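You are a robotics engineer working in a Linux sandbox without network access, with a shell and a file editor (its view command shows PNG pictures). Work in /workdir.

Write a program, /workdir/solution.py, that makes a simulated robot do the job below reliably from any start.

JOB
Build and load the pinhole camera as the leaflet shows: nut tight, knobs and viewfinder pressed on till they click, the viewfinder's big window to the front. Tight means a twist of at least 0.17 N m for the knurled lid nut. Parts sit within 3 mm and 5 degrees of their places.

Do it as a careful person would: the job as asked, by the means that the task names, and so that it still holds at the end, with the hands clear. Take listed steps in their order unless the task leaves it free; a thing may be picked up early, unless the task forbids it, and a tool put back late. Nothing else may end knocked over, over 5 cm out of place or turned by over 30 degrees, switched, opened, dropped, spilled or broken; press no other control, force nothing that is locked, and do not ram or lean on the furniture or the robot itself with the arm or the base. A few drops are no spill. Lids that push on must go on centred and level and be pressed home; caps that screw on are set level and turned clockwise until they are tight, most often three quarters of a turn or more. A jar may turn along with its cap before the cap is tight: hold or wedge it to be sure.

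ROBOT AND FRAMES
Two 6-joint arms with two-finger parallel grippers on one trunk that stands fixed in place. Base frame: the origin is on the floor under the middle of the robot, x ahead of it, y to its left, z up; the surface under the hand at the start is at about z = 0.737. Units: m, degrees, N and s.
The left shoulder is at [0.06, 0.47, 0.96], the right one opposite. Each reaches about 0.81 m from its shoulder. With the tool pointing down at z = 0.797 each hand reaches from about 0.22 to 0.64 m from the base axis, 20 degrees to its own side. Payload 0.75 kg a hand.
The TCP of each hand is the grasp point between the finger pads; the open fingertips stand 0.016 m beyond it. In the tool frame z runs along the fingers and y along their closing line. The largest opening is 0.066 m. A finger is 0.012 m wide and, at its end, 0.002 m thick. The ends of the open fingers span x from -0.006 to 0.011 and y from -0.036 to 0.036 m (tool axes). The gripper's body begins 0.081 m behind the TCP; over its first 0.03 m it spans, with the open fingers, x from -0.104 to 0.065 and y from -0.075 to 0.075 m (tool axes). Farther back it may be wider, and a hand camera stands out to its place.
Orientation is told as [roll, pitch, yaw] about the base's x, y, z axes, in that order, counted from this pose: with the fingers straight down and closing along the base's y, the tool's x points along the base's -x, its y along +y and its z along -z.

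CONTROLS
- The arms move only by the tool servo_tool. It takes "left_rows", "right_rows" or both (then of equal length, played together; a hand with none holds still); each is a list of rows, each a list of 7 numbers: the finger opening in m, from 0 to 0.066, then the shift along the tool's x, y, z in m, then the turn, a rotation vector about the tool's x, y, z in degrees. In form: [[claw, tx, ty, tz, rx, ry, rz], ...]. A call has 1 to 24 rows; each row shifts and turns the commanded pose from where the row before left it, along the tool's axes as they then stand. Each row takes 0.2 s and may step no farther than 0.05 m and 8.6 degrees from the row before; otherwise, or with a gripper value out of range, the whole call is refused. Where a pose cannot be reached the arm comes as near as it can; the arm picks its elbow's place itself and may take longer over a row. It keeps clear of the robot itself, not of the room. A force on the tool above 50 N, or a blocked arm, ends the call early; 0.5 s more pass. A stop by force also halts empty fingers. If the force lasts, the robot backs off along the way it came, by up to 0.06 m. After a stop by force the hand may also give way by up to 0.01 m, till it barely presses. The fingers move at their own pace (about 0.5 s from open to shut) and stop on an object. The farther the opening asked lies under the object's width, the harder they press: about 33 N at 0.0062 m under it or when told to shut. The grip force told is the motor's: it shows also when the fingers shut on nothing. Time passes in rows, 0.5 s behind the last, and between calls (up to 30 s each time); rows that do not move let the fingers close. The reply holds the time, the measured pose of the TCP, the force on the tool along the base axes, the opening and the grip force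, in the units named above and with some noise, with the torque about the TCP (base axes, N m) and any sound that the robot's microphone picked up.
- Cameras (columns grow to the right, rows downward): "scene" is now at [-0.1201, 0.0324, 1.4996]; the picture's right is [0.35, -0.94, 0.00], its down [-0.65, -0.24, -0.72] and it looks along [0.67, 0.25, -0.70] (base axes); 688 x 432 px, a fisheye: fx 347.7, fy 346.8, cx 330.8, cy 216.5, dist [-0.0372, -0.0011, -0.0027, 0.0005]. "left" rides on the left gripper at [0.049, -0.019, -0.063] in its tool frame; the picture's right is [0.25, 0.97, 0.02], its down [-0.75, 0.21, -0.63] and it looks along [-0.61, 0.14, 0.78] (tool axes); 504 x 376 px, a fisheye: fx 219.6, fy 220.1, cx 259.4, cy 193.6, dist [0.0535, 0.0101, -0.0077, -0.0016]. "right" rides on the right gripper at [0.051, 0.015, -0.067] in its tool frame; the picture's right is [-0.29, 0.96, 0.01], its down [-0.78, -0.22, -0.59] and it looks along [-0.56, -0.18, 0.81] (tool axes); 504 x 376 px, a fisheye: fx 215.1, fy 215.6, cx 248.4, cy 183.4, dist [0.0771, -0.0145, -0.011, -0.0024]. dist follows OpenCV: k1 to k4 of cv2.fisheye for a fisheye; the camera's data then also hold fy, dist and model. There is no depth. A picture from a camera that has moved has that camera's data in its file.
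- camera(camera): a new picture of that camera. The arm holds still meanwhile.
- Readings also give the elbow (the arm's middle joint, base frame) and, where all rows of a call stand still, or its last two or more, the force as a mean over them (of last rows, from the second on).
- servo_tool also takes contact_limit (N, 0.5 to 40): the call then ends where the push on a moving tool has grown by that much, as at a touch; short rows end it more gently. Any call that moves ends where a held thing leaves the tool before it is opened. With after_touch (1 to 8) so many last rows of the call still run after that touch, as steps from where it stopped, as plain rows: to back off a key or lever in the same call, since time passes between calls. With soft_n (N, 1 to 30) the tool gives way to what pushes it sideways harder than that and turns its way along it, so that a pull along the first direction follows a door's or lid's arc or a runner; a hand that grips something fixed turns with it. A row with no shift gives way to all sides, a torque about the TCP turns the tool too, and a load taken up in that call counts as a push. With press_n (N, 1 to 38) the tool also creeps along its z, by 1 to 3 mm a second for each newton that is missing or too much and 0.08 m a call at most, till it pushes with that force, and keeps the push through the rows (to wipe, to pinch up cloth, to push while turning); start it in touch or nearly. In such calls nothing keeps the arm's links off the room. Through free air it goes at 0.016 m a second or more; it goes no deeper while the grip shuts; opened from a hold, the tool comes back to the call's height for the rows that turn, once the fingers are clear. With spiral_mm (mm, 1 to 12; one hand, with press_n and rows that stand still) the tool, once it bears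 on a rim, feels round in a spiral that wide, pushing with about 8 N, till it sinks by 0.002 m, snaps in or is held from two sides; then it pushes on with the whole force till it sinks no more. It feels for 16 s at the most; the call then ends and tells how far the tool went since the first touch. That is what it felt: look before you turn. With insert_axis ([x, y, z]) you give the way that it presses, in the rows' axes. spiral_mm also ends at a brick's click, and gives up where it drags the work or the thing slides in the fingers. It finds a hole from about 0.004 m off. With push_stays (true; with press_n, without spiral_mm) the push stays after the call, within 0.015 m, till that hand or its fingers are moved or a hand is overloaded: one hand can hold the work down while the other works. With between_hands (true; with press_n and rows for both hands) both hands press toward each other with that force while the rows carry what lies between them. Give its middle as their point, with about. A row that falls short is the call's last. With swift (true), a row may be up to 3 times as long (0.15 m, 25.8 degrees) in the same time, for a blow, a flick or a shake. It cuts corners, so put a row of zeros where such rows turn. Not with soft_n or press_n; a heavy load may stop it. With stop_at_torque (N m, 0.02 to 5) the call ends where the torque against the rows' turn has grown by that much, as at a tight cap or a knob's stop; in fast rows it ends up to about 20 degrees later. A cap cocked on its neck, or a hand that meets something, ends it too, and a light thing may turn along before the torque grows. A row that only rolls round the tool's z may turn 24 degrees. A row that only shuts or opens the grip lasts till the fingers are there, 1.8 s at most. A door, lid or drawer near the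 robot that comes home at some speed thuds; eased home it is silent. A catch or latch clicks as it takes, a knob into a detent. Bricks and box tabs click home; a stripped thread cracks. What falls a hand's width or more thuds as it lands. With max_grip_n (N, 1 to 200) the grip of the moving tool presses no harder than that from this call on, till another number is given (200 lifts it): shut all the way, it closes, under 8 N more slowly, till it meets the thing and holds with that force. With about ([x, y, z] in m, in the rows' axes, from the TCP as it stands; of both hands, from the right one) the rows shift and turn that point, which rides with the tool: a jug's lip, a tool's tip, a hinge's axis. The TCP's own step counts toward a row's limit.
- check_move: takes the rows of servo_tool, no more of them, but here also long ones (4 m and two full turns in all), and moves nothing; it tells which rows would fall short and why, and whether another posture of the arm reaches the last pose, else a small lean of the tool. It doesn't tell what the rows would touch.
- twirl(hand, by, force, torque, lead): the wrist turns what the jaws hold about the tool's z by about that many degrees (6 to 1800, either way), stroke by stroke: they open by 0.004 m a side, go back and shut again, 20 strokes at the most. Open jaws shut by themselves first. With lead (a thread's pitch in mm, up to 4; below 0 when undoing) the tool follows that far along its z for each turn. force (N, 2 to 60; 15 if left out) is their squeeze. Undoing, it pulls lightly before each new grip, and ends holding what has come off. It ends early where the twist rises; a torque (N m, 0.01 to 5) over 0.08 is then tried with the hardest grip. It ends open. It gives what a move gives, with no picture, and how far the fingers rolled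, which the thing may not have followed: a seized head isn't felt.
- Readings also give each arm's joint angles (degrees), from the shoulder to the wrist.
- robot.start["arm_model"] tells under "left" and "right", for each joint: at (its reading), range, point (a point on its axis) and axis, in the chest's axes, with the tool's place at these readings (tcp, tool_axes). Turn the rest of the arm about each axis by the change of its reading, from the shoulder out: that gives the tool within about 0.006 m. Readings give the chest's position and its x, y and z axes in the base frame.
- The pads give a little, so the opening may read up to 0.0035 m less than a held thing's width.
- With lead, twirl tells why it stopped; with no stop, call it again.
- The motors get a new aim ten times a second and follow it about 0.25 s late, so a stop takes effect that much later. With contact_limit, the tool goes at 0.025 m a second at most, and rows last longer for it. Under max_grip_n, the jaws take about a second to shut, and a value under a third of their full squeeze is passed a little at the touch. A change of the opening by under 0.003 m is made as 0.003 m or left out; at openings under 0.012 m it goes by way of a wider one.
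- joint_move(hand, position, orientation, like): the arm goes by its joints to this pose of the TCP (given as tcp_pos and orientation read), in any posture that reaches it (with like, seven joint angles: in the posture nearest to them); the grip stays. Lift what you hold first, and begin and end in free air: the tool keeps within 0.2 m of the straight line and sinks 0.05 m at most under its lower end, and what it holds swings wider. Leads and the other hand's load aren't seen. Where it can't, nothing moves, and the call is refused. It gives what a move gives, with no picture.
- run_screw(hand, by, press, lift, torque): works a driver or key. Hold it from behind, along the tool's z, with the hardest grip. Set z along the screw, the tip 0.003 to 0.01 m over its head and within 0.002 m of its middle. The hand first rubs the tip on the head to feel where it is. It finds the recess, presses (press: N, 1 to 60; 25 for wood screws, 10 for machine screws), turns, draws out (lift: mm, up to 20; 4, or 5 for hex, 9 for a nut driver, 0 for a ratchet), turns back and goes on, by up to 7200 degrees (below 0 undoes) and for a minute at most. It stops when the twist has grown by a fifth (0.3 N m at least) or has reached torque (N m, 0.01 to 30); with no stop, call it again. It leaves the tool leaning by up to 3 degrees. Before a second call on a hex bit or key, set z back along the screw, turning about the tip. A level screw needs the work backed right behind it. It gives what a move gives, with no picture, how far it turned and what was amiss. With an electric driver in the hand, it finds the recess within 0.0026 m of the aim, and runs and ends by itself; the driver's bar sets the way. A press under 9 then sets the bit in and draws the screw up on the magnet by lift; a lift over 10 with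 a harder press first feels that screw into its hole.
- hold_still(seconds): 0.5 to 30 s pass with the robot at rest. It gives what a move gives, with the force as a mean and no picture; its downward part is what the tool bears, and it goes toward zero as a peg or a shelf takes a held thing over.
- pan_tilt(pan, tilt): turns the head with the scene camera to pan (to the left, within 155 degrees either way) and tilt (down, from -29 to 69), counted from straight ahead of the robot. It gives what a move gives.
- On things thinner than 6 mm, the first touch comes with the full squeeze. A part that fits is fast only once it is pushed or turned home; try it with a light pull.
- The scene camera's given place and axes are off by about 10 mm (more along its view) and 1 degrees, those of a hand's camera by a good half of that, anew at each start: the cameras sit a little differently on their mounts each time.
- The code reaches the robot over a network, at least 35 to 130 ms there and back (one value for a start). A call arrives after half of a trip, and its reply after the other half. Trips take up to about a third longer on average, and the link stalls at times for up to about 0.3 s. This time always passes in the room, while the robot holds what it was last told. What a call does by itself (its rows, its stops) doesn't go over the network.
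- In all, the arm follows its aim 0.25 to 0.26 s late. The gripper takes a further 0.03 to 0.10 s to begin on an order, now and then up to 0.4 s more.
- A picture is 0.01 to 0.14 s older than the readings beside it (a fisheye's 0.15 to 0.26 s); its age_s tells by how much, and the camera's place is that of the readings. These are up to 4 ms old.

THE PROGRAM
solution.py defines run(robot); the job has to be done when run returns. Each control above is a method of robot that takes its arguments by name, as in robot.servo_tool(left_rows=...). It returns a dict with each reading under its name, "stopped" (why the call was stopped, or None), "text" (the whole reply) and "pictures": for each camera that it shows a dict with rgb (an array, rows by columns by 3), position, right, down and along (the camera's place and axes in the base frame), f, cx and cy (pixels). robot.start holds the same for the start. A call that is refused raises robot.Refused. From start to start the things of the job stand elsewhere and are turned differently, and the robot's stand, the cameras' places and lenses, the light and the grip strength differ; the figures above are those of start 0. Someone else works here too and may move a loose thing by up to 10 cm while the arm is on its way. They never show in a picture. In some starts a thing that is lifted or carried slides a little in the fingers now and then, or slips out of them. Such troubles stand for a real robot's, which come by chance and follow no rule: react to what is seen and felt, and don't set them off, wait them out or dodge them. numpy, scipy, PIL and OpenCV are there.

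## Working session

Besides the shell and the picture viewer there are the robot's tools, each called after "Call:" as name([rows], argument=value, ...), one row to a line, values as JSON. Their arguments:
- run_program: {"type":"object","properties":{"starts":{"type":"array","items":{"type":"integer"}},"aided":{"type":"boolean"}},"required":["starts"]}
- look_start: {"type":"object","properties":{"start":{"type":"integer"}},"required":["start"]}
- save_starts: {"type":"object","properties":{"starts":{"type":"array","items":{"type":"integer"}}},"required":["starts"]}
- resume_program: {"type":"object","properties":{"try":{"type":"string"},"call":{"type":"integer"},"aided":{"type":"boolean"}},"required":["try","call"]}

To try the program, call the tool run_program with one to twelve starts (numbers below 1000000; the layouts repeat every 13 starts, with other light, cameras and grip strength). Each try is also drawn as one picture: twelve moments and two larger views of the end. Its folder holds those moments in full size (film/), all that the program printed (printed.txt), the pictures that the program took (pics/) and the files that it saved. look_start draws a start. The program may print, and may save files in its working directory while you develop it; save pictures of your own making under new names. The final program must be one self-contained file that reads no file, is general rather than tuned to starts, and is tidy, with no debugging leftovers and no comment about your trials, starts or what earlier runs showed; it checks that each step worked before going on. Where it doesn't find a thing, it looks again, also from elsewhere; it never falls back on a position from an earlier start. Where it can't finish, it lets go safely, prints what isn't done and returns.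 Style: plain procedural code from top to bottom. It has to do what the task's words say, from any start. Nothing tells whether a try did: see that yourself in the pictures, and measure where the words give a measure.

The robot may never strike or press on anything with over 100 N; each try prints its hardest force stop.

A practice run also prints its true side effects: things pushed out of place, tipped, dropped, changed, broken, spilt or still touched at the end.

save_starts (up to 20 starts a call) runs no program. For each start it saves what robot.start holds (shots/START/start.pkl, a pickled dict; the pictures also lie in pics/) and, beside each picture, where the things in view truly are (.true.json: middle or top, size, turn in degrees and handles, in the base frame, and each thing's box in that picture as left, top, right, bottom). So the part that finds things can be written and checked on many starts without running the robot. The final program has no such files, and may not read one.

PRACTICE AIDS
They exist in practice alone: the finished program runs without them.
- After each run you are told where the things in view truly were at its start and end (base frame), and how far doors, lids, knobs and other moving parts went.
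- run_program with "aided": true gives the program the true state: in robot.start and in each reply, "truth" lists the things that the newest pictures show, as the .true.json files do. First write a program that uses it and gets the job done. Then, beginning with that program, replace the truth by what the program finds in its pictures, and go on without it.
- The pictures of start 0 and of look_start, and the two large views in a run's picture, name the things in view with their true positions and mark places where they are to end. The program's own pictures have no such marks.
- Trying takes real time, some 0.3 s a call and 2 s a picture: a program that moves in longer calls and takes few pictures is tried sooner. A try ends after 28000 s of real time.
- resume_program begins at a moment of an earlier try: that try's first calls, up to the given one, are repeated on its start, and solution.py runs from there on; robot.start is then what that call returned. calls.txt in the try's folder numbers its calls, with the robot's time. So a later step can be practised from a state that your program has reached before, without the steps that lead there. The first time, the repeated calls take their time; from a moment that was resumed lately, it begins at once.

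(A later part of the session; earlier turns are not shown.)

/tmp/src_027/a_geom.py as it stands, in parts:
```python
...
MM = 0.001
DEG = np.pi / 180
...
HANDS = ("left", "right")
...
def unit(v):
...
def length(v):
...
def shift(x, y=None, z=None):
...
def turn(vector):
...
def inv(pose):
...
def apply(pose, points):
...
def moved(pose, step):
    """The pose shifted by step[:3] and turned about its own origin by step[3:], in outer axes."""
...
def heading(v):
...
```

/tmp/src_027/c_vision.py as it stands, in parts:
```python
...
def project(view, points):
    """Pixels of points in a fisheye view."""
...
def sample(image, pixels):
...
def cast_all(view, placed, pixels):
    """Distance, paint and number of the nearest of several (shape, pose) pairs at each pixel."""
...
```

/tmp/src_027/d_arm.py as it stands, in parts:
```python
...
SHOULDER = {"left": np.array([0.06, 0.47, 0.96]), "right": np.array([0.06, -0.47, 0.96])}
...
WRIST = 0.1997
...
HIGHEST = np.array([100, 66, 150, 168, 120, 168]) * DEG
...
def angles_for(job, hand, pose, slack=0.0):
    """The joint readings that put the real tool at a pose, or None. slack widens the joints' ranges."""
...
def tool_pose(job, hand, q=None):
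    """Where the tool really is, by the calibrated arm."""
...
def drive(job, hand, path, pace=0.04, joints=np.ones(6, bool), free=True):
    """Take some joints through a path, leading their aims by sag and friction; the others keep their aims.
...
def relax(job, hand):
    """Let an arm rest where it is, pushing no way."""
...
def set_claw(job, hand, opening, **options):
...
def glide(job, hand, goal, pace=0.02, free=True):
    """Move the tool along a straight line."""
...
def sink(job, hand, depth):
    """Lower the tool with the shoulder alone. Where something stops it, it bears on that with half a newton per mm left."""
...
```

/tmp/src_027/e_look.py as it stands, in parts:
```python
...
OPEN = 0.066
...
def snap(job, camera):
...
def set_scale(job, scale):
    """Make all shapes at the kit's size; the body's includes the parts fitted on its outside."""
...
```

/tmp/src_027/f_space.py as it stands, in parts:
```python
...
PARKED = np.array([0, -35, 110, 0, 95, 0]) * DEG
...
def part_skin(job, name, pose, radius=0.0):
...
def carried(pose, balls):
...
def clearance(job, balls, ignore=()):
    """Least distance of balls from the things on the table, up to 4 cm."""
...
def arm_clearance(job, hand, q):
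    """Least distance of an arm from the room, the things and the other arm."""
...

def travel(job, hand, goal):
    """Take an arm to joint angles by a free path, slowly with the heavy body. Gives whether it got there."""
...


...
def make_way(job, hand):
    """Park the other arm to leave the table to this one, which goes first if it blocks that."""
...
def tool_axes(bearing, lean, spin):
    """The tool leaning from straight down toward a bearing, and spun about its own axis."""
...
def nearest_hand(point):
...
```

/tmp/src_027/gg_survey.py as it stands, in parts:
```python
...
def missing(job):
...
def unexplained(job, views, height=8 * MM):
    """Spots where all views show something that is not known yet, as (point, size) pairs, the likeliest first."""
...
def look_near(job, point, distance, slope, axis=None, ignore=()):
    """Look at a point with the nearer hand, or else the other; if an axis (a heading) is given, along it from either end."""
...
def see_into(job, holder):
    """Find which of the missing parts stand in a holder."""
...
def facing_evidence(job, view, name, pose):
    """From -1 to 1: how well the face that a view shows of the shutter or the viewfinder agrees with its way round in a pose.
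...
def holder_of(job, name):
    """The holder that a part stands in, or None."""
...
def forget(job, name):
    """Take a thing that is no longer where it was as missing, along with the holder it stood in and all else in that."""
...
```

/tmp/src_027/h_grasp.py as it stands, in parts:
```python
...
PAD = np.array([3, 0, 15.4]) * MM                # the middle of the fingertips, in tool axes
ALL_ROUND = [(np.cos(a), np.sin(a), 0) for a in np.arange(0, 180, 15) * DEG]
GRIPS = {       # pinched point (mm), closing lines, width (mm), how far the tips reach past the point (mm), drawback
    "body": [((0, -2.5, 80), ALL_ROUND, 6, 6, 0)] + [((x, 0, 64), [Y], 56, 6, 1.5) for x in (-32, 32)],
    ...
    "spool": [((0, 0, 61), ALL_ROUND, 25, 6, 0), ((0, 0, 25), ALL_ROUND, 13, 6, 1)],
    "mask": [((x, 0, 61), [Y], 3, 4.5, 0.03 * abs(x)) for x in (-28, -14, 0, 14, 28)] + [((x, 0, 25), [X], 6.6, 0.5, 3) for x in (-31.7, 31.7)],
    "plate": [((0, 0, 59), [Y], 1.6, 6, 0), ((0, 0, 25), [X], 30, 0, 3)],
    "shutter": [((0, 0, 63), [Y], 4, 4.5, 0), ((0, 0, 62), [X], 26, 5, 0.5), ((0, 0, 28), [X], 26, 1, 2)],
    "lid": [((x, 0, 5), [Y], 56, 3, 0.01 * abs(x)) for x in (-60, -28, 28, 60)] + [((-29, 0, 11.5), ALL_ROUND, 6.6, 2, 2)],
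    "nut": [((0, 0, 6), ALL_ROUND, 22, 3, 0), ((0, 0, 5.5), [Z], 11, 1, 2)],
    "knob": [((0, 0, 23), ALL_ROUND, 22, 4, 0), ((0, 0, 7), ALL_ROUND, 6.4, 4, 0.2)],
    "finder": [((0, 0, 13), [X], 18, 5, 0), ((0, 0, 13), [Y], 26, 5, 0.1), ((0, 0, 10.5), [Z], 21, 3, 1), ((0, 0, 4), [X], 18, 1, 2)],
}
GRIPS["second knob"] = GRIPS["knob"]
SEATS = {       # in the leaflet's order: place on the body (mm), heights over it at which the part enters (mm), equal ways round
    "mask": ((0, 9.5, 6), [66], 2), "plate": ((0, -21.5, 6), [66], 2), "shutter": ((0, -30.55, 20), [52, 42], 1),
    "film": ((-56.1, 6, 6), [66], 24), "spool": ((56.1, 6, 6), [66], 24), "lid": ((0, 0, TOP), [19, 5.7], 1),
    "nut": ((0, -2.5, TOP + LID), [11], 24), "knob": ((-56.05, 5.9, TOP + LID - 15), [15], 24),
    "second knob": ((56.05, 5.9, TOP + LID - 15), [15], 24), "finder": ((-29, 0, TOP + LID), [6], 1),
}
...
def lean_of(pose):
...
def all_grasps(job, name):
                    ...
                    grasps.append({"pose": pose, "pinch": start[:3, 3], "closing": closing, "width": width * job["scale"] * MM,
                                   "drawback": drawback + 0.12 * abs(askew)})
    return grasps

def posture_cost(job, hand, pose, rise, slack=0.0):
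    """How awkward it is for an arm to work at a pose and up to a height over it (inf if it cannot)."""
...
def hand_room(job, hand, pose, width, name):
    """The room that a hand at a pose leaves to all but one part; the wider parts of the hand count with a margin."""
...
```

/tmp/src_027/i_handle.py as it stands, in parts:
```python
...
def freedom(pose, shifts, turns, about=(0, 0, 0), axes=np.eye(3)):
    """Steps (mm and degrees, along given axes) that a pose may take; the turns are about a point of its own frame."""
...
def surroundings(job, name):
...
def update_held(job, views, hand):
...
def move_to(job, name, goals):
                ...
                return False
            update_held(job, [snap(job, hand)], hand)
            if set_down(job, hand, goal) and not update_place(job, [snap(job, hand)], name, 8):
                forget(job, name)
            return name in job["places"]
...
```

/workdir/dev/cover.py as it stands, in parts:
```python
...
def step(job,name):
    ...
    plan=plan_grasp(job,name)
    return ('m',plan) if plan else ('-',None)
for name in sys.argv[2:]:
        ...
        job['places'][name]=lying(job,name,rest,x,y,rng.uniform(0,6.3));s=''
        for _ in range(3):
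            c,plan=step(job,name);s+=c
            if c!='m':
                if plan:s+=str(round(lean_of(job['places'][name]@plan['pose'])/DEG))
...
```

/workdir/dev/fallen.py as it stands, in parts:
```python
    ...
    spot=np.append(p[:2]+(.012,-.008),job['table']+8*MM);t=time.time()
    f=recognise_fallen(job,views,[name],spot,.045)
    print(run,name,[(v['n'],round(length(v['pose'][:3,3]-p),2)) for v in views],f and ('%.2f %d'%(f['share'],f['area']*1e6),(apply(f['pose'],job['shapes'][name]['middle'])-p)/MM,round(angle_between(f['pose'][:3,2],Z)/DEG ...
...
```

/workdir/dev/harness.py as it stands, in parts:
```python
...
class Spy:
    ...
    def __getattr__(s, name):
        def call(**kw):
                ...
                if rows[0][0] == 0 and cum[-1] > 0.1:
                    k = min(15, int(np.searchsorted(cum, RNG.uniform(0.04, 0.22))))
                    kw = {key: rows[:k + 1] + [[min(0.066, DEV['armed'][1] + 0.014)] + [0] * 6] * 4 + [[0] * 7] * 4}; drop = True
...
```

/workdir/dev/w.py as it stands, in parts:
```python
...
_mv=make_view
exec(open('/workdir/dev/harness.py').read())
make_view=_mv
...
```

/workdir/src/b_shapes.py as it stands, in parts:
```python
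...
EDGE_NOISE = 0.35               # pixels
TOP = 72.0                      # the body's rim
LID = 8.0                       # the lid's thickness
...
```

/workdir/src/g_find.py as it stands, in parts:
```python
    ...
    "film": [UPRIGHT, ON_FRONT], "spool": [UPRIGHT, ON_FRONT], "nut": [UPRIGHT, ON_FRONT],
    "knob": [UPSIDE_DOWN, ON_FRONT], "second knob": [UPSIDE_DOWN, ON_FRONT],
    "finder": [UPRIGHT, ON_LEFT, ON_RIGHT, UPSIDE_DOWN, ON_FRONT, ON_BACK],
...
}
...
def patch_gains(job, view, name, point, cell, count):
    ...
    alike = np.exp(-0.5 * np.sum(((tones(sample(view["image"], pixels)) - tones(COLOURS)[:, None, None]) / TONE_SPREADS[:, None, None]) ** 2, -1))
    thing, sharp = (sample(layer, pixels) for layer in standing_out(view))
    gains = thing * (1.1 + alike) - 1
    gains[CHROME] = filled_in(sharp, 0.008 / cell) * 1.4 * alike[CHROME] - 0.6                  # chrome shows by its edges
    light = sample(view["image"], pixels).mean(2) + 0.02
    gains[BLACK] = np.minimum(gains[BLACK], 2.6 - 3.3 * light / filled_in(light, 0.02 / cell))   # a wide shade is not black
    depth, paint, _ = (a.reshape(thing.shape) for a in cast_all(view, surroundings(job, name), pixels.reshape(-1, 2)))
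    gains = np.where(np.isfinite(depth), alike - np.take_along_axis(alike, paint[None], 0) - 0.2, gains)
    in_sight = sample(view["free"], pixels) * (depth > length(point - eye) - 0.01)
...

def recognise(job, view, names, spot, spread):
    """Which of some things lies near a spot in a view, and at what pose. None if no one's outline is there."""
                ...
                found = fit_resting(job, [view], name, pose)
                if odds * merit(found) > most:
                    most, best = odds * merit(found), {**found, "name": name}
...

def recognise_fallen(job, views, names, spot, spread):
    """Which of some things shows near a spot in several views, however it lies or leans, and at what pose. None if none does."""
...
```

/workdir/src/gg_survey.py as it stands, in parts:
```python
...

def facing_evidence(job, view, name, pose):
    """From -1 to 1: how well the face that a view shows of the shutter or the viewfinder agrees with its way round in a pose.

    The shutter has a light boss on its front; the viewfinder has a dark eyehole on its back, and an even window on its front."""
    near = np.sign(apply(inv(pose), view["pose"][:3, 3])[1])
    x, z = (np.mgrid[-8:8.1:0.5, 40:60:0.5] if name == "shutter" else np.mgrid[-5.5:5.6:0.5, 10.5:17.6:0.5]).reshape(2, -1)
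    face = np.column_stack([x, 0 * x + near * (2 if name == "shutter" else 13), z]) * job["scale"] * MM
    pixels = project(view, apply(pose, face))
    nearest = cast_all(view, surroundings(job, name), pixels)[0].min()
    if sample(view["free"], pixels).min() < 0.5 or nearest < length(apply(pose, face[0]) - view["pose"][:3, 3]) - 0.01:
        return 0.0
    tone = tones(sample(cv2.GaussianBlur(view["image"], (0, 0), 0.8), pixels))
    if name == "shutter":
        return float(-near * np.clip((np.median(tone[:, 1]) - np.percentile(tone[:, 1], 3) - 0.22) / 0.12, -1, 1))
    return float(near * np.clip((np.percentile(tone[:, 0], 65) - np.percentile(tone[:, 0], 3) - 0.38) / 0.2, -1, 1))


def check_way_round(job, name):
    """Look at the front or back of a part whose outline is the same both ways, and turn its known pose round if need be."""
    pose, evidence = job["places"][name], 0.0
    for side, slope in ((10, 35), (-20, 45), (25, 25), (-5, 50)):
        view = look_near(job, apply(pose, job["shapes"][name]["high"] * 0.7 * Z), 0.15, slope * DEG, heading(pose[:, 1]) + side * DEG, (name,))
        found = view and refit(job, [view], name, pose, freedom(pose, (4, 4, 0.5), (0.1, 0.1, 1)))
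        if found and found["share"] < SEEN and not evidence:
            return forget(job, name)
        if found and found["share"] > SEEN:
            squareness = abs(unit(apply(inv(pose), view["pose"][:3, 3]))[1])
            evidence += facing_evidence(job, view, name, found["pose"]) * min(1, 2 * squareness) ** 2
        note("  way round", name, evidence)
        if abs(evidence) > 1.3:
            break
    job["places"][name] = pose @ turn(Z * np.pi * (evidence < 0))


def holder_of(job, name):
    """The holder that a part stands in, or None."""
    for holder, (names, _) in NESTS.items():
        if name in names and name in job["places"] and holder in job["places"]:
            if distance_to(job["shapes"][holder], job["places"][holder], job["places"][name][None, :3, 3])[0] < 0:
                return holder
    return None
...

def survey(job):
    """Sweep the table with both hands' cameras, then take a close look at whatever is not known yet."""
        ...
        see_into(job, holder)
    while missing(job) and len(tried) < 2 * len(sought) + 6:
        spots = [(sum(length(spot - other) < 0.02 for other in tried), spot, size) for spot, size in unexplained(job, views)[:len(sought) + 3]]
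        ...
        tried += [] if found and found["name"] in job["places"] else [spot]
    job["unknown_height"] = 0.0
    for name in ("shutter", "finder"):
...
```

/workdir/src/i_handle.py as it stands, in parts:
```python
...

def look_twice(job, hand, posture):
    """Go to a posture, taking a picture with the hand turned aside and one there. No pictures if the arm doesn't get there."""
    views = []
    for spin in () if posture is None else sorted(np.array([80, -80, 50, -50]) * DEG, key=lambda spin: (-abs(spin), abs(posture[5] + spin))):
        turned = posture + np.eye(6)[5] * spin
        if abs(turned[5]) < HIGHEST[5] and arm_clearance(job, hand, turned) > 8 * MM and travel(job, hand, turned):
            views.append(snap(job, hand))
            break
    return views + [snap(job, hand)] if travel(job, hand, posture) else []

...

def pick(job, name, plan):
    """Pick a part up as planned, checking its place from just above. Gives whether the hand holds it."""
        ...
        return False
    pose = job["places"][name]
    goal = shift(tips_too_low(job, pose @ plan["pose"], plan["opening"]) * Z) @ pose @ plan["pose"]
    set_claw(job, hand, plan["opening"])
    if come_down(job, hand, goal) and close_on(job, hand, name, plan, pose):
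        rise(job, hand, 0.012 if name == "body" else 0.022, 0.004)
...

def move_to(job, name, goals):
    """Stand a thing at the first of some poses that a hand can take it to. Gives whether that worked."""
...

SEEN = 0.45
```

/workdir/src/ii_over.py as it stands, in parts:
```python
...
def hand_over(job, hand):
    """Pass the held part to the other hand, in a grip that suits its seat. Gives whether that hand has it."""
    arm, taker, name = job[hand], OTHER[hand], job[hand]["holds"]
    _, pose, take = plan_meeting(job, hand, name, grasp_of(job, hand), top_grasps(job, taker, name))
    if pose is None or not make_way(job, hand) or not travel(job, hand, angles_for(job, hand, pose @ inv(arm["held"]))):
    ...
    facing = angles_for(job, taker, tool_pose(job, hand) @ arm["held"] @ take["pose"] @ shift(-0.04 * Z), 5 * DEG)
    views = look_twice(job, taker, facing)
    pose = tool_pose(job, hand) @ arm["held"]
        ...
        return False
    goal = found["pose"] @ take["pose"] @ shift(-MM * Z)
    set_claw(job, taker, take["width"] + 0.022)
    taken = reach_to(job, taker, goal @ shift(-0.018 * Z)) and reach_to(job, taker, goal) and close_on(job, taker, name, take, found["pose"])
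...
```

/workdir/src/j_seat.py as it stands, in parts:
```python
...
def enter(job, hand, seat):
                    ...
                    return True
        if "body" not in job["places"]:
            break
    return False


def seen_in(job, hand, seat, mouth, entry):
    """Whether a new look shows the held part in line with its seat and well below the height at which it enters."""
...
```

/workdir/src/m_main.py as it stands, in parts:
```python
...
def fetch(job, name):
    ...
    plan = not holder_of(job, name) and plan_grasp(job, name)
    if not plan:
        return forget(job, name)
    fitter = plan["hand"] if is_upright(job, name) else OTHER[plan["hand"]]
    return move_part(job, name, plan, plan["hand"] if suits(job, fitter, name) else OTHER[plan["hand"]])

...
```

```bash
cd /workdir && python3 - <<'EOF'
exec(open('/workdir/dev/ed.py').read())
sub('src/g_find.py','"knob": [UPSIDE_DOWN, ON_FRONT], "second knob": [UPSIDE_DOWN, ON_FRONT],','"knob": [UPSIDE_DOWN, ON_FRONT, turn(X * 64 * DEG)], "second knob": [UPSIDE_DOWN, ON_FRONT, turn(X * 64 * DEG)],',
'''                if odds * merit(found) > most:''','''                if odds * merit(found) > most and is_possible(job, name, found["pose"]):''',
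'''def recognise(job, view''','''def is_possible(job, name, pose):
    """Whether a thing at a pose would keep out of the table and the other things."""
    skin = part_skin(job, name, pose)
    return min(skin[:, 2].min() - job["table"], clearance(job, skin, (name, "leaflet"))) > -6 * MM


def recognise(job, view''')
between('src/g_find.py','def recognise_fallen',None,'''def recognise_fallen(job, views, names, spot, spread, resting):
    """Which of some things shows near a spot in several views, however it lies or leans, and at what pose. None if none does.

    A resting pose that one of the views gave is kept unless another pose fits clearly better."""
    fits = [(1.2, resting["name"], fit_resting(job, views, resting["name"], resting["pose"]))] if resting else []
    for name in names:
        for pose in likely_poses(job, views, name, spot, spread):
            for start in (turned_over(job, name, pose, axis) for axis in (0 * X, X, Y, Z)[:4 if name in ("shutter", "lid") else 1]):
                found = refit(job, views, name, start, freedom(start, (3, 3, 3), (6, 6, 6), job["shapes"][name]["middle"]), 0.65, 2)
                if found["share"] > SURE and is_possible(job, name, found["pose"]):
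                    fits.append((1.0, name, {**found, "area": colour_fit(job, views, name, found["pose"]) / len(views)}))
    fits = [(odds * merit(found) * found["share"], {**found, "name": name}) for odds, name, found in fits if merit(found) > 60 * MM ** 2]
    return max(fits, key=lambda fit: fit[0], default=(0, None))[1]
''')
sub('src/g_find.py','''    thing, sharp = (sample(layer, pixels) for layer in standing_out(view))
    gains = thing''','''    light = sample(view["image"], pixels).mean(2) + 0.02
    alike[BLACK] = np.maximum(alike[BLACK], light < 0.16)
    thing, sharp = (sample(layer, pixels) for layer in standing_out(view))
    gains = thing''','''    light = sample(view["image"], pixels).mean(2) + 0.02
    gains[BLACK]''','''    gains[BLACK]''')
sub('src/i_handle.py','''

SEEN = 0.45
''','')
sub('src/b_shapes.py','''TOP = 72.0 ''','''SEEN, SURE = 0.45, 0.65         # shares of an outline that have to be found
TOP = 72.0 ''')

between('src/gg_survey.py','def facing_evidence','def holder_of','''def facing_evidence(job, view, name, pose):
    """From -1 to 1: how well the face that a view shows of the shutter or the viewfinder agrees with a pose.

    The shutter has a light boss on its front; the viewfinder has a dark eyehole on its back, and an even window on its front."""
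    eye = apply(inv(pose), view["pose"][:3, 3])
    x, z = (np.mgrid[-8:8.1:0.5, 40:60:0.5] if name == "shutter" else np.mgrid[-5.5:5.6:0.5, 10.5:17.6:0.5]).reshape(2, -1)
    face = np.column_stack([x, 0 * x + np.sign(eye[1]) * (2 if name == "shutter" else 13), z]) * job["scale"] * MM
    pixels = project(view, apply(pose, face))
    fingers = ndimage.map_coordinates(view["fingers"], pixels.T[::-1], order=0, cval=np.inf)
    nearest = np.minimum(cast_all(view, surroundings(job, name), pixels)[0], fingers)
    if sample(view["free"], pixels).min() < 0.5 or np.any(nearest < np.linalg.norm(face - eye, axis=1) - 0.01):
        return 0.0
    tone = tones(sample(cv2.GaussianBlur(view["image"], (0, 0), 0.8), pixels))
    squareness = min(1, 2 * abs(unit(eye - face.mean(0))[1])) ** 2
    if name == "shutter":
        return squareness * (eye[1] < 0) * np.clip((np.median(tone[:, 1]) - np.percentile(tone[:, 1], 3) - 0.22) / 0.12, -1, 1)
    return squareness * np.sign(eye[1]) / 2 * np.clip((np.percentile(tone[:, 0], 65) - np.percentile(tone[:, 0], 3) - 0.38) / 0.2, -1, 1)


def ways_round(job, name, pose):
    """The poses in which the shutter or the viewfinder would have about the same outline as in one pose, which comes first."""
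    return [turned_over(job, name, pose, axis) for axis in (0 * X, Z, X, Y)[:4 if name == "shutter" and not holder_of(job, name) else 2]]


def check_way_round(job, name):
    """Look at the front or back of a part whose outline is the same both ways, and turn its known pose round if need be."""
    pose = job["places"][name]
    evidence = np.array([20 * part_skin(job, name, way)[:, 2].min() for way in ways_round(job, name, pose)])
    for side, slope in ((10, 35), (-20, 45), (25, 25), (-5, 50)):
        view = look_near(job, apply(pose, job["shapes"][name]["high"] * 0.7 * Z), 0.15, slope * DEG, heading(pose[:, 1]) + side * DEG, (name,))
        found = view and refit(job, [view], name, pose, freedom(pose, (4, 4, 0.5), (0.1, 0.1, 1)))
        if found and found["share"] < SEEN and np.ptp(evidence) < 0.2:
            return forget(job, name)
        if found and found["share"] > SEEN:
            evidence += [facing_evidence(job, view, name, way) for way in ways_round(job, name, found["pose"])]
        note("  way round", name, evidence - evidence.min())
        if np.sum(evidence > evidence.max() - 1.3) == 1:
            break
    job["places"][name] = ways_round(job, name, pose)[evidence.argmax()]


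''')
sub('src/gg_survey.py','''def survey(job):''','''def identify(job, spot, size, axis):
    """Look closely at a spot and place the missing thing that lies there. Gives its name or None, and the views taken.

    Unless it is surely seen standing on the table, a look from another side is added: it may have fallen and lean on something."""
    names, spread = missing(job), 0.02 + 0.3 * size
    view = look_near(job, spot, 0.17 + 0.5 * size, 60 * DEG, axis)
    views, found = [view], view and recognise(job, view, names, spot, spread)
    plain = found and (found["name"] not in SEATS or found["name"] == "finder" or found["name"] not in SLIDES and found["share"] > SURE)
    if view and not plain and len(names) <= 3:
        views.append(look_near(job, spot, 0.17 + 0.3 * size, 50 * DEG, heading(spot - view["pose"][:3, 3]) + np.pi / 2))
        found = recognise_fallen(job, views, [name for name in names if name in SEATS], spot, spread, found) if views[1] else found
    note(" spot", spot / MM, size / MM, len(views), found and (found["name"], round(found["share"], 2), round(found["area"] * 1e6), round(float(found["pose"][2, 2]), 1)))
    if found:
        other_end_up = found["name"] in ("mask", "plate", "nut", *REELS) and found["pose"][2, 2] < 0
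        job["places"][found["name"]] = turned_over(job, found["name"], found["pose"], X * other_end_up)
    return found and found["name"], [view for view in views if view]


def tops(job):
    """The tops of the things that a part may have fallen on, as (point, size) pairs."""
    return [(apply(job["places"][name], height * MM * Z), 2 * job["shapes"][name]["high"][:2].max())
            for name, height in (("slide holder", 24), ("knob holder", 26), ("lid", 16), ("body", 88)) if name in job["places"]]


def survey(job):''')
between('src/gg_survey.py','    while missing(job) and len(tried)','    job["unknown_height"] = 0.0','''    while missing(job) and len(tried) < 2 * len(sought) + 7:
        spots = unexplained(job, views)[:len(sought) + 3] + tops(job) * (len(sought) <= 3)
        spots = [(sum(length(spot - other) < 0.02 for other in tried), spot, size) for spot, size in spots]
        visits, spot, size = min(spots, key=lambda option: option[0], default=(3, None, 0))
        if visits > 2:
            break
        name, close_views = identify(job, spot, size, job["dice"].uniform(0, np.pi) if visits else None)
        if name in NESTS:
            see_into(job, name)
        views += close_views
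        tried += [] if name in job["places"] else [spot]
''')

between('src/h_grasp.py','    "mask": [((x, 0, 61)','    "nut": [(','''    "mask": [((x, 0, 61), [Y], 3, 4.5, 0.03 * abs(x)) for x in (-28, -14, 0, 14, 28)]
    + [grip for x in (-31.7, 31.7) for grip in (((x, 0, 25), [Y], 3, 4.5, 2), ((x, 0, 25), [X], 6.6, -2, 3))],
    "plate": [((0, 0, 59), [Y], 1.6, 6, 0), ((0, 0, 25), [X], 30, -2.5, 3)] + [((x, 0, 25), [Y], 1.6, 5, 2) for x in (-10, 10)],
    "shutter": [((0, 0, 63), [Y], 4, 4.5, 0), ((0, 0, 62), [X], 26, 5, 0.5), ((0, 0, 32), [X], 26, -1, 2)]
    + [(point, [Y], 4, 4.5, 2) for point in ((-8, 0, 28), (8, 0, 28), (0, 0, 5))],
    "lid": [((x, 0, 5), [Y], 56, 3, 0.01 * abs(x)) for x in (-60, -28, 28, 60)] + [((-29, 0, 11.5), ALL_ROUND, 6.6, 2, 2)]
    + [((0, y, 4), [Z], 8, 5, 2) for y in (-20, 20)],
''')
sub('src/h_grasp.py','''"drawback": drawback + 0.12 * abs(askew)})''','''"drawback": drawback + 0.12 * abs(askew), "by_touch": past < 0})''',
'''how far the tips reach past the point (mm), drawback''','''how far the tips reach past it (mm; below 0: by touch), drawback''')
sub('src/i_handle.py','''    pose = job["places"][name]
    goal = shift(tips_too_low''','''    pose = levelled(job["places"][name], plan["pinch"]) if plan["by_touch"] else job["places"][name]
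    goal = shift(tips_too_low''',
'''    if come_down(job, hand, goal) and close_on(job, hand, name, plan, pose):''','''    if come_down(job, hand, goal) and (not plan["by_touch"] or sink(job, hand, 8 * MM)) and close_on(job, hand, name, plan, pose):''',
'''def pick(job, name, plan):''','''def levelled(pose, point):
    """A pose that lies nearly flat, turned about a point of its own frame to lie quite flat."""
    tilt = np.cross(pose[:3, 1] * np.sign(pose[2, 1]), Z)
    return moved(pose @ shift(point), np.append(0 * X, tilt * (length(tilt) < 3.5 * DEG))) @ shift(-point)


def pick(job, name, plan):''',
'''def look_twice(job, hand, posture):
    """Go to a posture, taking a picture with the hand turned aside and one there. No pictures if the arm doesn't get there."""
    views = []
    for spin in () if posture is None else sorted(np.array([80, -80, 50, -50]) * DEG, key=lambda spin: (-abs(spin), abs(posture[5] + spin))):
        turned = posture + np.eye(6)[5] * spin
        if abs(turned[5]) < HIGHEST[5] and arm_clearance(job, hand, turned) > 8 * MM and travel(job, hand, turned):
            views.append(snap(job, hand))
            break
''','''def look_round(job, hand, posture, spins=(80, 50), count=1):
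    """Go to a posture, taking some pictures with the hand turned aside and one there. None at all if the arm doesn't get there."""
    views = []
    for spin in () if posture is None else np.outer(spins, (1, -1) if posture[5] < 0 else (-1, 1)).ravel():
        turned = posture + np.eye(6)[5] * spin * DEG
        if len(views) < count and abs(turned[5]) < HIGHEST[5] and arm_clearance(job, hand, turned) > 8 * MM and travel(job, hand, turned):
            views.append(snap(job, hand))
''','look_twice(','look_round(')
sub('src/ii_over.py','views = look_twice(job, taker, facing)','views = look_round(job, taker, facing, (270, 180, 90), 3) if name == "shutter" else look_round(job, taker, facing)',
'''    goal = found["pose"] @ take["pose"] @ shift(-MM * Z)
''','''    if name == "shutter":
        ways = ways_round(job, name, found["pose"])
        evidence = [sum(facing_evidence(job, view, name, way) for view in views) for way in ways] + np.array([0.2, 0, 0, 0.1])
        note("  way round in hand", evidence)
        if evidence.argmax():
            arm["held"] = inv(tool_pose(job, hand)) @ ways[evidence.argmax()]
            return True
    goal = found["pose"] @ take["pose"] @ shift(-MM * Z)
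''','Gives whether that hand has it."""','''Gives whether that hand has it.

    A shutter whose boss now shows at another place than was thought stays in its hand, to be passed anew; that counts as well."""''')
sub('src/j_seat.py','''        if "body" not in job["places"]:
            break
    return False


def seen_in''','''        if "body" not in job["places"] or attempt == 3:
            forget(job, "body")
            break
    return False


def seen_in''')
sub('src/i_handle.py','''def move_to(job''','''def rakings(job, name):
    """Ways to draw a part toward an arm with both fingertips behind it, best first: hand, opening, tool pose and stroke."""
    pose = job["places"][name]
    skin = part_skin(job, name, pose)
    middle, (low, high) = skin[:, :3].mean(0), np.percentile(skin[:, 2], (0, 100))
    room = min(0.004, clearance(job, skin, (name,)) - MM)
    for lean, side in sorted(np.mgrid[0:61:15, -90:91:30].reshape(2, -1).T, key=length):
        for hand, spin in [(hand, spin) for hand in sorted(HANDS, key=lambda hand: hand != nearest_hand(middle)) for spin in (0, np.pi)]:
            bearing = heading(middle - SHOULDER[hand]) + side * DEG
            away, across = turn(Z * bearing)[:3, :2].T
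            opening = max(0.0125, 0.4 * np.ptp(skin[:, :3] @ across))
            tool = shift(*middle[:2], max(high - 0.01, low + 3 * MM)) @ tool_axes(bearing, lean * DEG, spin) @ shift(-PAD)
            tools = (shift(behind * away) @ tool for behind in ((skin[:, :3] - middle) @ away).max() + np.arange(0.005, 0.04, 0.005))
            tool = next((tool for tool in tools if hand_room(job, hand, tool, opening, None) > 3 * MM), None)
            path = [shift(-drawn * away) for drawn in (0.025, 0.05, 0.075, 0.1)]
            if tool is not None and apply(path[-1], middle)[0] > 0.34 and max(posture_cost(job, hand, step @ tool, 0.04) for step in (np.eye(4), path[-1])) < np.inf:
                if all(clearance(job, carried(step, skin), (name,)) > room and hand_room(job, hand, step @ tool, opening, name) > MM for step in path):
                    yield hand, opening, tool, -0.1 * away - max(0.0, 0.008 - 0.6 * (high - low)) * Z


def rake(job, name):
    """Draw a part that no hand can pinch some way toward an arm, if a hand gets behind it."""
    for hand, opening, tool, stroke in rakings(job, name):
        note("rake", name, hand, lean_of(tool) / DEG, stroke / MM)
        make_way(job, hand)
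        if travel(job, hand, angles_for(job, hand, shift(0.04 * Z) @ tool)):
            set_claw(job, hand, opening)
            if come_down(job, hand, tool) and sink(job, hand, MM - stroke[2]):
                glide(job, hand, shift(stroke) @ tool, 0.005, free=False)
            rise(job, hand, 0.04)
            set_claw(job, hand, OPEN)
            break


def move_to(job''')
sub('src/m_main.py','''    if not plan:
        return forget(job, name)''','''    if not plan:
        if not holder_of(job, name):
            rake(job, name)
        return forget(job, name)''')
sub('s',"'LOST','STRAINED','SKIPPED'","'LOST','STRAINED','SKIPPED','rake'")
EOF
grep -n "look_twice" -r src dev/*.py; cat src/k_fasten.py; sed -n 110,200p src/e_look.py
```

```text
src/k_fasten.py:134:    views = look_twice(job, hand, angles_for(job, hand, shift(0.03 * Z) @ job["places"]["body"] @ on_stud))
# ---------------------------------------------------------------- the nut and the parts that click on

NUT_TORQUE = 0.2                # N m beyond the wrist's friction, in three readings running: the 0.17 asked for and a margin
NUT_OPENING = 0.034


def reach_to(job, hand, goal, within=1.5 * MM):
    """Move the fingertips straight to a pose at any lean, correcting the miss a few times. Gives whether they got near."""
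    glide(job, hand, goal, 0.006)
    for _ in range(8):
        miss = gap(tool_pose(job, hand) @ shift(PAD), goal @ shift(PAD))
        if length(miss[:3]) < within:
            break
        slopes = arm_jacobian(hand, job[hand]["q"] + job[hand]["offsets"], PAD) * np.repeat([1, 0.05], 3)[:, None]
        step = np.linalg.solve(slopes.T @ slopes + np.diag([9e-3, 2e-2, 3e-3, 1e-4, 1e-4, 1e-5]), slopes.T @ (miss * np.repeat([1, 0.05], 3)))
        drive(job, hand, [job[hand]["q"] + step], joints=np.abs(step) * np.linalg.norm(slopes, axis=0) > 0.4 * within)
    note("  reach", miss / UNITS)
    return length(apply(goal, PAD) - apply(tool_pose(job, hand), PAD)) < 2.5 * within


def steady_body(job, hand):
    """Take hold of the body's nearer end, from the side. Gives whether the hand has it."""
    body, size = job["places"]["body"], job["scale"] * MM
    end = np.sign(apply(inv(body), SHOULDER[hand])[0])
    for lean, spin in [(lean, spin) for spin in (180, 0) for lean in (65, 58, 50, 44)]:
        grasp = shift(np.array([62 * end, 0, 48]) * size) @ tool_axes(heading(-end * X), lean * DEG, spin * DEG) @ shift(-PAD)
        outside = angles_for(job, hand, body @ grasp @ shift(-0.04 * Z))
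        if angles_for(job, hand, body @ grasp) is None or outside is None or arm_clearance(job, hand, outside) < 5 * MM:
            continue
        if travel(job, hand, outside):
            update_place(job, [snap(job, hand)], "body")
            reach_to(job, hand, job["places"]["body"] @ grasp @ shift(-0.022 * Z))
            reach_to(job, hand, job["places"]["body"] @ grasp, 2.5 * MM)
            set_claw(job, hand, 0)
            pause(job, hand, 2)
            note("  steady", lean, spin, job[hand]["width"] / MM)
            return abs(job[hand]["width"] - 55 * size) < 4 * MM
    return False


def leave_body(job, hand):
    if job[hand]["claw"] == 0:
        set_claw(job, hand, OPEN)
        glide(job, hand, tool_pose(job, hand) @ shift(-0.045 * Z), 0.006)


def twist(job, hand):
    """The torque with which the wrist turns the tool clockwise: the lesser of its reading and of what the joint's lag tells."""
    arm = job[hand]
    by_lag = SIDE[hand] * (arm["aim_q"] - arm["lead"] - arm["q"])[5] * STIFFNESS[5]
    return float(min(-tool_pose(job, hand)[:3, 2] @ job["reading"][hand + "_ft_torque"], by_lag))


def roll(job, hand, angle):
    """Turn the tool clockwise about the middle of its pads, with the wrist alone."""
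    arm = job[hand]
    q, step = arm["aim_q"] + arm["offsets"], np.eye(6)[5] * SIDE[hand] * angle
    drift = apply(arm_pose(hand, q), PAD) - apply(arm_pose(hand, q + step), PAD)
    step[3:5] = np.linalg.lstsq(arm_jacobian(hand, q + step, PAD)[:2, 3:5], drift[:2], rcond=0.1)[0]
    return send(job, hand, [arm["aim_q"] + step] * 2)


def free_roll(job, hand, way):
    """How far the tool can be rolled one way before it meets its limit or the other arm."""
    least = min(10 * MM, arms_apart(job, hand, job[hand]["q"]) - 2 * MM)
    for angle in np.arange(10, 350, 10) * DEG:
        turned = job[hand]["q"] + np.eye(6)[5] * SIDE[hand] * way * angle
        if turned[5] * SIDE[hand] * way > HIGHEST[5] or arms_apart(job, hand, turned) < least:
            break
    return angle - 10 * DEG


def has_nut(job, hand):
    return abs(job[hand]["width"] - 20.5 * MM * job["scale"]) < 2.8 * MM


def grip_nut(job, hand, level):
    """Roll the open hand back and take a new grip on the nut, with the fingertips at a height. Gives whether it has it."""
    roll(job, hand, -free_roll(job, hand, -1))
    pause(job, hand, 2)
    update_place(job, [snap(job, hand)], "body", 2)
    stud = apply(job["places"]["body"], np.array(SEATS["nut"][0]) * job["scale"] * MM)
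    goal = shift(*stud[:2], level) @ tool_axes(heading(-tool_pose(job, hand)[:, 0]), 0, 0) @ shift(-PAD)
    settle(job, hand, goal, PAD, 0.9 * MM, 0, 1.2 * MM, 14)
    height, miss, _ = landing(job, hand, goal, PAD)
    note("  nut grip", height / MM, miss[:2] / MM)
    if abs(height) < 2.2 * MM and length(miss[:2]) < 2.5 * MM:
        relax(job, hand)
        set_claw(job, hand, 0)
        pause(job, hand, 2)
    return has_nut(job, hand)


def turn_nut(job, hand, idle):
    """Turn the held nut clockwise till the twist rises or the wrist is at its end. Gives the angle, and the lasting twist."""
    room, turned, twists = free_roll(job, hand, 1), 0.0, [0.0] * 4
    while turned < room and has_nut(job, hand) and min(twists[-3:]) < 1.3 * NUT_TORQUE and min(twists[-5:]) < NUT_TORQUE:
        step = (1 if twists[-1] > 1.3 * NUT_TORQUE else 3 if twists[-1] > 0.5 * NUT_TORQUE or len(twists) < 6 else 9) * DEG
        if not roll(job, hand, min(step, room - turned + DEG)):
            break
        turned += step
        twists.append(twist(job, hand) - idle)
    note("  stroke", idle, turned / DEG, np.round(twists[-7:], 2) * 100, max(twists), job[hand]["width"] / MM)
    return turned, float(ndimage.minimum_filter(twists, 3, mode="constant").max())


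def screw_down(job, hand):
    """From around the nut, screw it down stroke by stroke till two grips running find it tight. Gives whether they did."""
    rub_free = 4.8 * MM
    sink(job, hand, 12 * MM)
    level = apply(tool_pose(job, hand), PAD)[2] + rub_free
    note("  lid felt", apply(inv(job["places"]["body"]) @ tool_pose(job, hand), PAD)[2] / MM - (TOP + LID) * job["scale"])
    sink(job, hand, -rub_free)
    roll(job, hand, -min(40 * DEG, free_roll(job, hand, -1)))
    idle = float(np.clip(np.mean([twist(job, hand) * roll(job, hand, 3 * DEG) for _ in range(10)][2:]), 0, 0.1))
    found_tight = 0
    for _ in range(14):
        if grip_nut(job, hand, level):
            turned, lasting = turn_nut(job, hand, idle)
            found_tight = found_tight * (turned < 45 * DEG) + (lasting > NUT_TORQUE)
        relax(job, hand)
        lost = job[hand]["width"] < 0.012
        set_claw(job, hand, NUT_OPENING)
        if lost or found_tight == 2:
            break
    return found_tight == 2


def tighten_nut(job):
    """Hold the body with one hand and screw the nut down with the other. Gives whether it is tight."""
    hand, helper = "right", "left"
    on_stud = shift(np.array(SEATS["nut"][0]) * job["scale"] * MM + 6 * MM * Z) @ tool_axes(0, 0, 90 * DEG) @ shift(-PAD)
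    make_way(job, hand)
    views = look_twice(job, hand, angles_for(job, hand, shift(0.03 * Z) @ job["places"]["body"] @ on_stud))
    if not views or not update_place(job, views, "body"):
        forget(job, "body")
        return False
    tight = False
    if steady_body(job, helper) and update_place(job, [snap(job, hand)], "body"):
        set_claw(job, hand, NUT_OPENING)
        tight = come_down(job, hand, job["places"]["body"] @ on_stud) and screw_down(job, hand)
        rise(job, hand, 0.03)
        set_claw(job, hand, OPEN)
    leave_body(job, helper)
    note("TIGHT", tight, rel_truth(job, "nut"))
    return tight


def press(job, hand):
    """Push straight down with the fingertips, harder and harder, till something clicks or the push is as hard as any fit needs."""
    arm = job[hand]
    start = arm["aim_q"]
    lead = -arm_jacobian(hand, arm["q"] + arm["offsets"], PAD)[2] / STIFFNESS
    for force in range(3, 46, 3):
        went = send(job, hand, [start + lead * force] * 3, 0.006)
        note("   press", force, job["reading"].get(hand + "_mean force"), apply(inv(job["places"]["body"]) @ tool_pose(job, hand), PAD) / MM)
        if clicked(job) or not went or job["reading"][hand + "_mean force"][2] > 41:
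            break
    relax(job, hand)


def press_on(job, hand, seat):
    """Press a knob or the viewfinder that has entered home, and let it go. Gives whether it clicked.

    A knob that doesn't click may stand on the rim of its reel's socket: twisting it to and fro works the reel under it."""
    arm = job[hand]
    for attempt in range(4):
        for angle in (30, -30, 0) if attempt and arm["holds"] in KNOBS else ():
            glide(job, hand, tool_for(job, hand, seat @ turn(Z * angle * DEG), -2 * MM), 0.008, free=False)
        rub(job, hand, tool_for(job, hand, seat, 0 if attempt else 3 * MM), arm["held"][:3, 3], 0.4 * MM, 0, 5)
        press(job, hand)
        if clicked(job):
            let_go(job, hand)
            return True
    return False
    seen = inv(view["pose"]) @ found["pose"]
    swing = np.eye(6)
    swing[:3, 3:] = np.cross(np.eye(3), seen[:3, 3]).T
    doubt = to_camera @ np.linalg.inv(found["information"] + np.eye(6)) @ to_camera.T
    doubt += swing @ np.diag(np.repeat([0.25 * MM, 0.06 * DEG], 3) ** 2) @ swing.T
    job["sightings"].append({"hand": view["camera"], "q": view["q"], "seen": seen, "scale": job["scale"],
                             "stand": job["stand"], "weights": np.linalg.cholesky(np.linalg.inv(doubt)).T})


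def calibrate(job):
    """Fit the joints' offsets, the cameras' mounts, the kit's size and the table's height to all sightings of the body.

    Gives the misfit that is left, in units of the expected noise."""
    stands = sorted({s["stand"] for s in job["sightings"]})
    spread = np.concatenate([np.tile([*np.array([2, 0.6, 0.6, 4, 3, 4]) * DEG, *[0.5 * MM] * 3, *[0.2 * DEG] * 3], 2), [0.06, 0.03]])
    start = []
    for stand in stands:
        s = [s for s in job["sightings"] if s["stand"] == stand][-1]
        body = tool_pose(job, s["hand"], s["q"]) @ job[s["hand"]]["mount"] @ s["seen"]
        start += [body[0, 3], body[1, 3], heading(body[:, 0])]

    def unpack(x):
        values = x[:26] * spread
        arms = {hand: (v[:6], moved(job[hand]["finger_mount"], v[6:])) for hand, v in zip(HANDS, values[:24].reshape(2, 12))}
        bodies = {stand: shift(v[0], v[1], TABLE + values[25]) @ turn(Z * v[2]) for stand, v in zip(stands, x[26:].reshape(-1, 3))}
        return arms, 1 + values[24], bodies

    def misfit(x):
        arms, scale, bodies = unpack(x)
        out = [x[:26]]
        for s in job["sightings"]:
            offsets, mount = arms[s["hand"]]
            expected = inv(arm_pose(s["hand"], s["q"] + offsets) @ mount) @ bodies[s["stand"]]
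            expected[:3, 3] *= s["scale"] / scale
            out.append(s["weights"] @ gap(expected, s["seen"]))
        return np.concatenate(out)

    best = least_squares(misfit, np.concatenate([job["calibration"], start]), loss="soft_l1", f_scale=3, x_scale="jac", max_nfev=30)
    arms, scale, bodies = unpack(best.x)
    for hand in HANDS:
        job[hand]["offsets"], job[hand]["mount"] = arms[hand]
    job.update(calibration=best.x[:26], table=bodies[stands[-1]][2, 3])
    job["places"]["body"] = bodies[stands[-1]]
    set_scale(job, scale)
    return float(np.sqrt(np.mean(best.fun ** 2)))


def set_scale(job, scale):
    """Make all shapes at the kit's size; the body's includes the parts fitted on its outside."""
    body = SOLIDS["body"] + [(axis, np.add(low, SEATS[name][0]), np.add(high, SEATS[name][0]), paint)
                             for name in job["fitted"] if name not in INSIDE for axis, low, high, paint in SOLIDS[name]]
    job.update(scale=scale, shapes={name: make_shape(solids, scale) for name, solids in {**SOLIDS, "body": body}.items()})
    job["shapes"]["leaflet"] = make_shape(box(-510, 510, -10, 30, -10, 735, "print"), job["leaflet"][3])


TABLE = 0.74
UNKNOWN_HEIGHT = 0.075          # the arms keep this far over the table while they search it


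def new_job(robot):
    """Everything that the program knows about the robot and the kit."""
    job = {"robot": robot, "table": TABLE, "leaflet": (0.8, 0, 0, 0.42), "calibration": np.zeros(26), "sightings": [],
           "unknown_height": UNKNOWN_HEIGHT, "stand": 0, "places": {}, "fitted": [], "sounds": [], "dice": np.random.default_rng(0)}
    set_scale(job, 1.0)
    for hand in HANDS:
        job[hand] = {"offsets": np.zeros(6), "mount": np.eye(4), "fingers_seen": False, "claw": OPEN, "holds": None,
                     "lead": -SAG, "play": PLAY, "way": np.zeros(6)}
    take_reading(job, robot.start)
    for hand in HANDS:
        view = make_view(job, hand, robot.start["pictures"][hand])
        mount = fit_fingers(view, inv(read_pose(robot.start, hand)) @ view["pose"])[1]
        job[hand].update(mount=mount, finger_mount=mount, fingers_seen=True)
        find_aim(job, hand)
    return job
```

```bash
cd /workdir && python3 - <<'EOF'
exec(open('/workdir/dev/ed.py').read())
sub('src/k_fasten.py','look_twice(','look_round(')
sub('src/ii_over.py','(270, 180, 90), 3)','(250, 165, 80), 4)')
sub('src/f_space.py','''def travel(job, hand, goal):''','''def draw_in(job, hand):
    """Raise a stretched arm by its shoulder, then bend its elbow: under a load, the friction of both at once reads as a collision."""
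    bend = 59 * DEG - job[hand]["q"][2]
    for joint, angle in ((1, -0.6 * bend - 8 * DEG), (2, bend)) if bend > 5 * DEG else ():
        tool, swung = tool_pose(job, hand), tool_pose(job, hand, job[hand]["q"] + angle * np.eye(6)[joint])
        goal = angles_for(job, hand, shift(apply(swung - tool, -WRIST * Z)) @ tool, 5 * DEG)
        if goal is None or not drive(job, hand, [goal], 0.008, np.arange(6) != 3 - joint) or not relax(job, hand):
            break


def travel(job, hand, goal):''')
sub('src/i_handle.py','''            update_held(job, [snap(job, hand)], hand)
''','''            update_held(job, [snap(job, hand)], hand)
            draw_in(job, hand)
''')
sub('dev/harness.py','RNG.uniform(0.04, 0.22)','RNG.uniform(0.02, 0.17)')
sub('dev/fallen.py','f=recognise_fallen(job,views,[name],spot,.045)','''f0=recognise(job,views[0],[name],spot,.045);f=recognise_fallen(job,views,[name],spot,.045,f0);print(f0 and round(f0['share'],2),end=' ')
    if f and name=='shutter':print([round(float(sum(facing_evidence(job,v,name,w) for v in views)),1) for w in ways_round(job,name,f['pose'])],end=' ')''')
sub('dev/cover.py',"return ('m',plan) if plan else ('-',None)","""if not plan:
        r=next(rakings(job,name),None)
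        if r: job['places'][name]=shift(r[3]*(.85,.85,0))@job['places'][name];return 'r',None
    return ('m',plan) if plan else ('-',None)""","if c!='m':","if c=='r':continue\n            if c!='m':","range(3):","range(4):",".55,.66",".55,.7")
EOF
(python3 dev/t_rec.py 0 > /tmp/r0.txt 2>&1 &) ; python3 dev/fallen.py | sed 's/array//'; sleep 100; cat /tmp/r0.txt
```

```text
0.77 027_22 knob [(1054, 0.18), (1128, 0.18)] ('0.75 335', ([-1.25,  0.33,  0.55]), 180) 3s
0.72 [0.0, 2.0, -2.0, 0.0] 027_16 shutter [(649, 0.13), (647, 0.14)] ('0.97 1095', ([ 6.43, -0.94, -1.59]), 90) 3s
0.61 [0.0, -2.0, -2.0, 0.0] 027_17 shutter [(579, 0.14), (581, 0.14)] ('0.73 942', ([11.01,  2.95, -5.06]), 68) 3s
None 027_20 mask [(265, 0.16), (349, 0.17)] ('0.97 996', ([ 1.57,  0.79, -0.99]), 90) 2s
None 027_20 plate [(435, 0.18), (583, 0.19)] ('0.97 107', ([ 1.34,  1.12, -0.25]), 90) 2s
0.93 [0.0, -2.0, -0.9, 0.0] 027_20 shutter [(694, 0.14), (691, 0.16)] ('0.81 145', ([ 0.75,  0.87, -0.42]), 75) 3s
0.6 027_20 finder [(1656, 0.14), (1654, 0.16)] ('0.62 407', ([7.35, 6.67, 1.09]), 0) 8s
0.83 027_20 knob [(1382, 0.19), (1304, 0.34)] ('0.83 283', ([-0.34,  1.8 , -0.79]), 64) 2s
0.55 027_17 lid [(975, 0.22), (962, 0.29)] ('0.88 9138', ([13.14,  0.13, -1.99]), 176) 4s
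0.77 027_14 film [(746, 0.19)] ('0.80 596', ([ 0.04, -1.29, -3.14]), 90) 1s
0.97 027_17 mask [(325, 0.2), (281, 0.46)] ('0.96 1198', ([13.31,  2.02, -6.88]), 91) 2s
0.96 027_14 plate [(387, 0.21), (367, 0.38)] ('0.97 1194', ([ 0.74, -0.9 , -2.  ]), 90) 2s
```

```bash
cd /workdir && timeout 560 python3 dev/cover.py 8 film mask plate shutter; cat /tmp/r0.txt
```

```text
film 1 H30 H22 - D45 H21 H15 D45 D45 41s
mask 0 - H0 H16 H0 H38 H0 H30 H15 11s
plate 0 H15 H0 H8 H0 H8 H0 rH8 H0 5s
shutter 0 - H0 H30 H0 H30 H0 mH0 H0 8s
shutter 1 - D39 - H20 - H2 H43 D39 6s
013_4 163 knob knob holder [ -54.   -8.  -30.  -67. -167.    0.] 0.57 1284
013_4 166 knob knob holder [-54.  11. -31.  67. 167.  -0.] 0.79 2710
151 2 1.1084707172867518
film [[90.0, 94.0, 97.0], [602.0, 677.0, 845.0]]
spool [[93.0, 96.0, 97.0], [919.0, 963.0, 999.0]]
slide holder [[67.0, 74.0, 81.0], [6686.0, 7491.0, 9173.0]]
finder [[56.0, 65.0, 68.0], [131.0, 351.0, 444.0]]
lid [[85.0, 93.0, 97.0], [2926.0, 6886.0, 7172.0]]
knob [[73.0, 76.0, 77.0], [339.0, 382.0, 423.0]]
second knob [[74.0, 78.0, 84.0], [398.0, 411.0, 430.0]]
nut [[70.0, 73.0, 78.0], [224.0, 366.0, 384.0]]
knob holder [[68.0, 76.0, 83.0], [1823.0, 2207.0, 2461.0]]
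```

```bash
cd /workdir && cat > /tmp/t.py <<'EOF'
import sys;sys.argv=['x','0'];exec(open('/workdir/dev/cover.py').read())
for name,k in (('mask',0),('shutter',1),('film',1),('finder',1)):
  print(name,end=': ')
  for x,y in ((.42,0),(.48,0),(.54,.02),(.6,.05),(.66,0),(.7,.15),(.72,.35),(.3,.13),(.27,-.3)):
    job=copy.deepcopy(base);job['fitted']=order[:order.index(name)];set_scale(job,job['scale']);job['places']={'body':base['places']['body']}
    for h in HANDS: job[h].update(holds=None,q=PARKED,width=OPEN)
    job['places'][name]=lying(job,name,RESTS[name][k],x,y,rng.uniform(0,6.3));t=time.time()
    r=next(rakings(job,name),None);print((x,y),r and (r[0][0],round(lean_of(r[2])/DEG),round(heading(r[3])/DEG)),end=' ')
  print()
EOF
python3 /tmp/t.py
```

```text
mask: (0.42, 0) None (0.48, 0) ('r', 30, -102) (0.54, 0.02) None (0.6, 0.05) None (0.66, 0) None (0.7, 0.15) None (0.72, 0.35) None (0.3, 0.13) None (0.27, -0.3) None 
shutter: (0.42, 0) ('l', 15, 97) (0.48, 0) ('l', 30, 102) (0.54, 0.02) None (0.6, 0.05) None (0.66, 0) None (0.7, 0.15) None (0.72, 0.35) None (0.3, 0.13) None (0.27, -0.3) None 
film: (0.42, 0) ('l', 15, 98) (0.48, 0) ('l', 30, 132) (0.54, 0.02) ('l', 45, 107) (0.6, 0.05) None (0.66, 0) None (0.7, 0.15) None (0.72, 0.35) None (0.3, 0.13) None (0.27, -0.3) None 
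finder: (0.42, 0) ('l', 15, 98) (0.48, 0) ('l', 30, 102) (0.54, 0.02) None (0.6, 0.05) None (0.66, 0) None (0.7, 0.15) None (0.72, 0.35) None (0.3, 0.13) None (0.27, -0.3) None 
```

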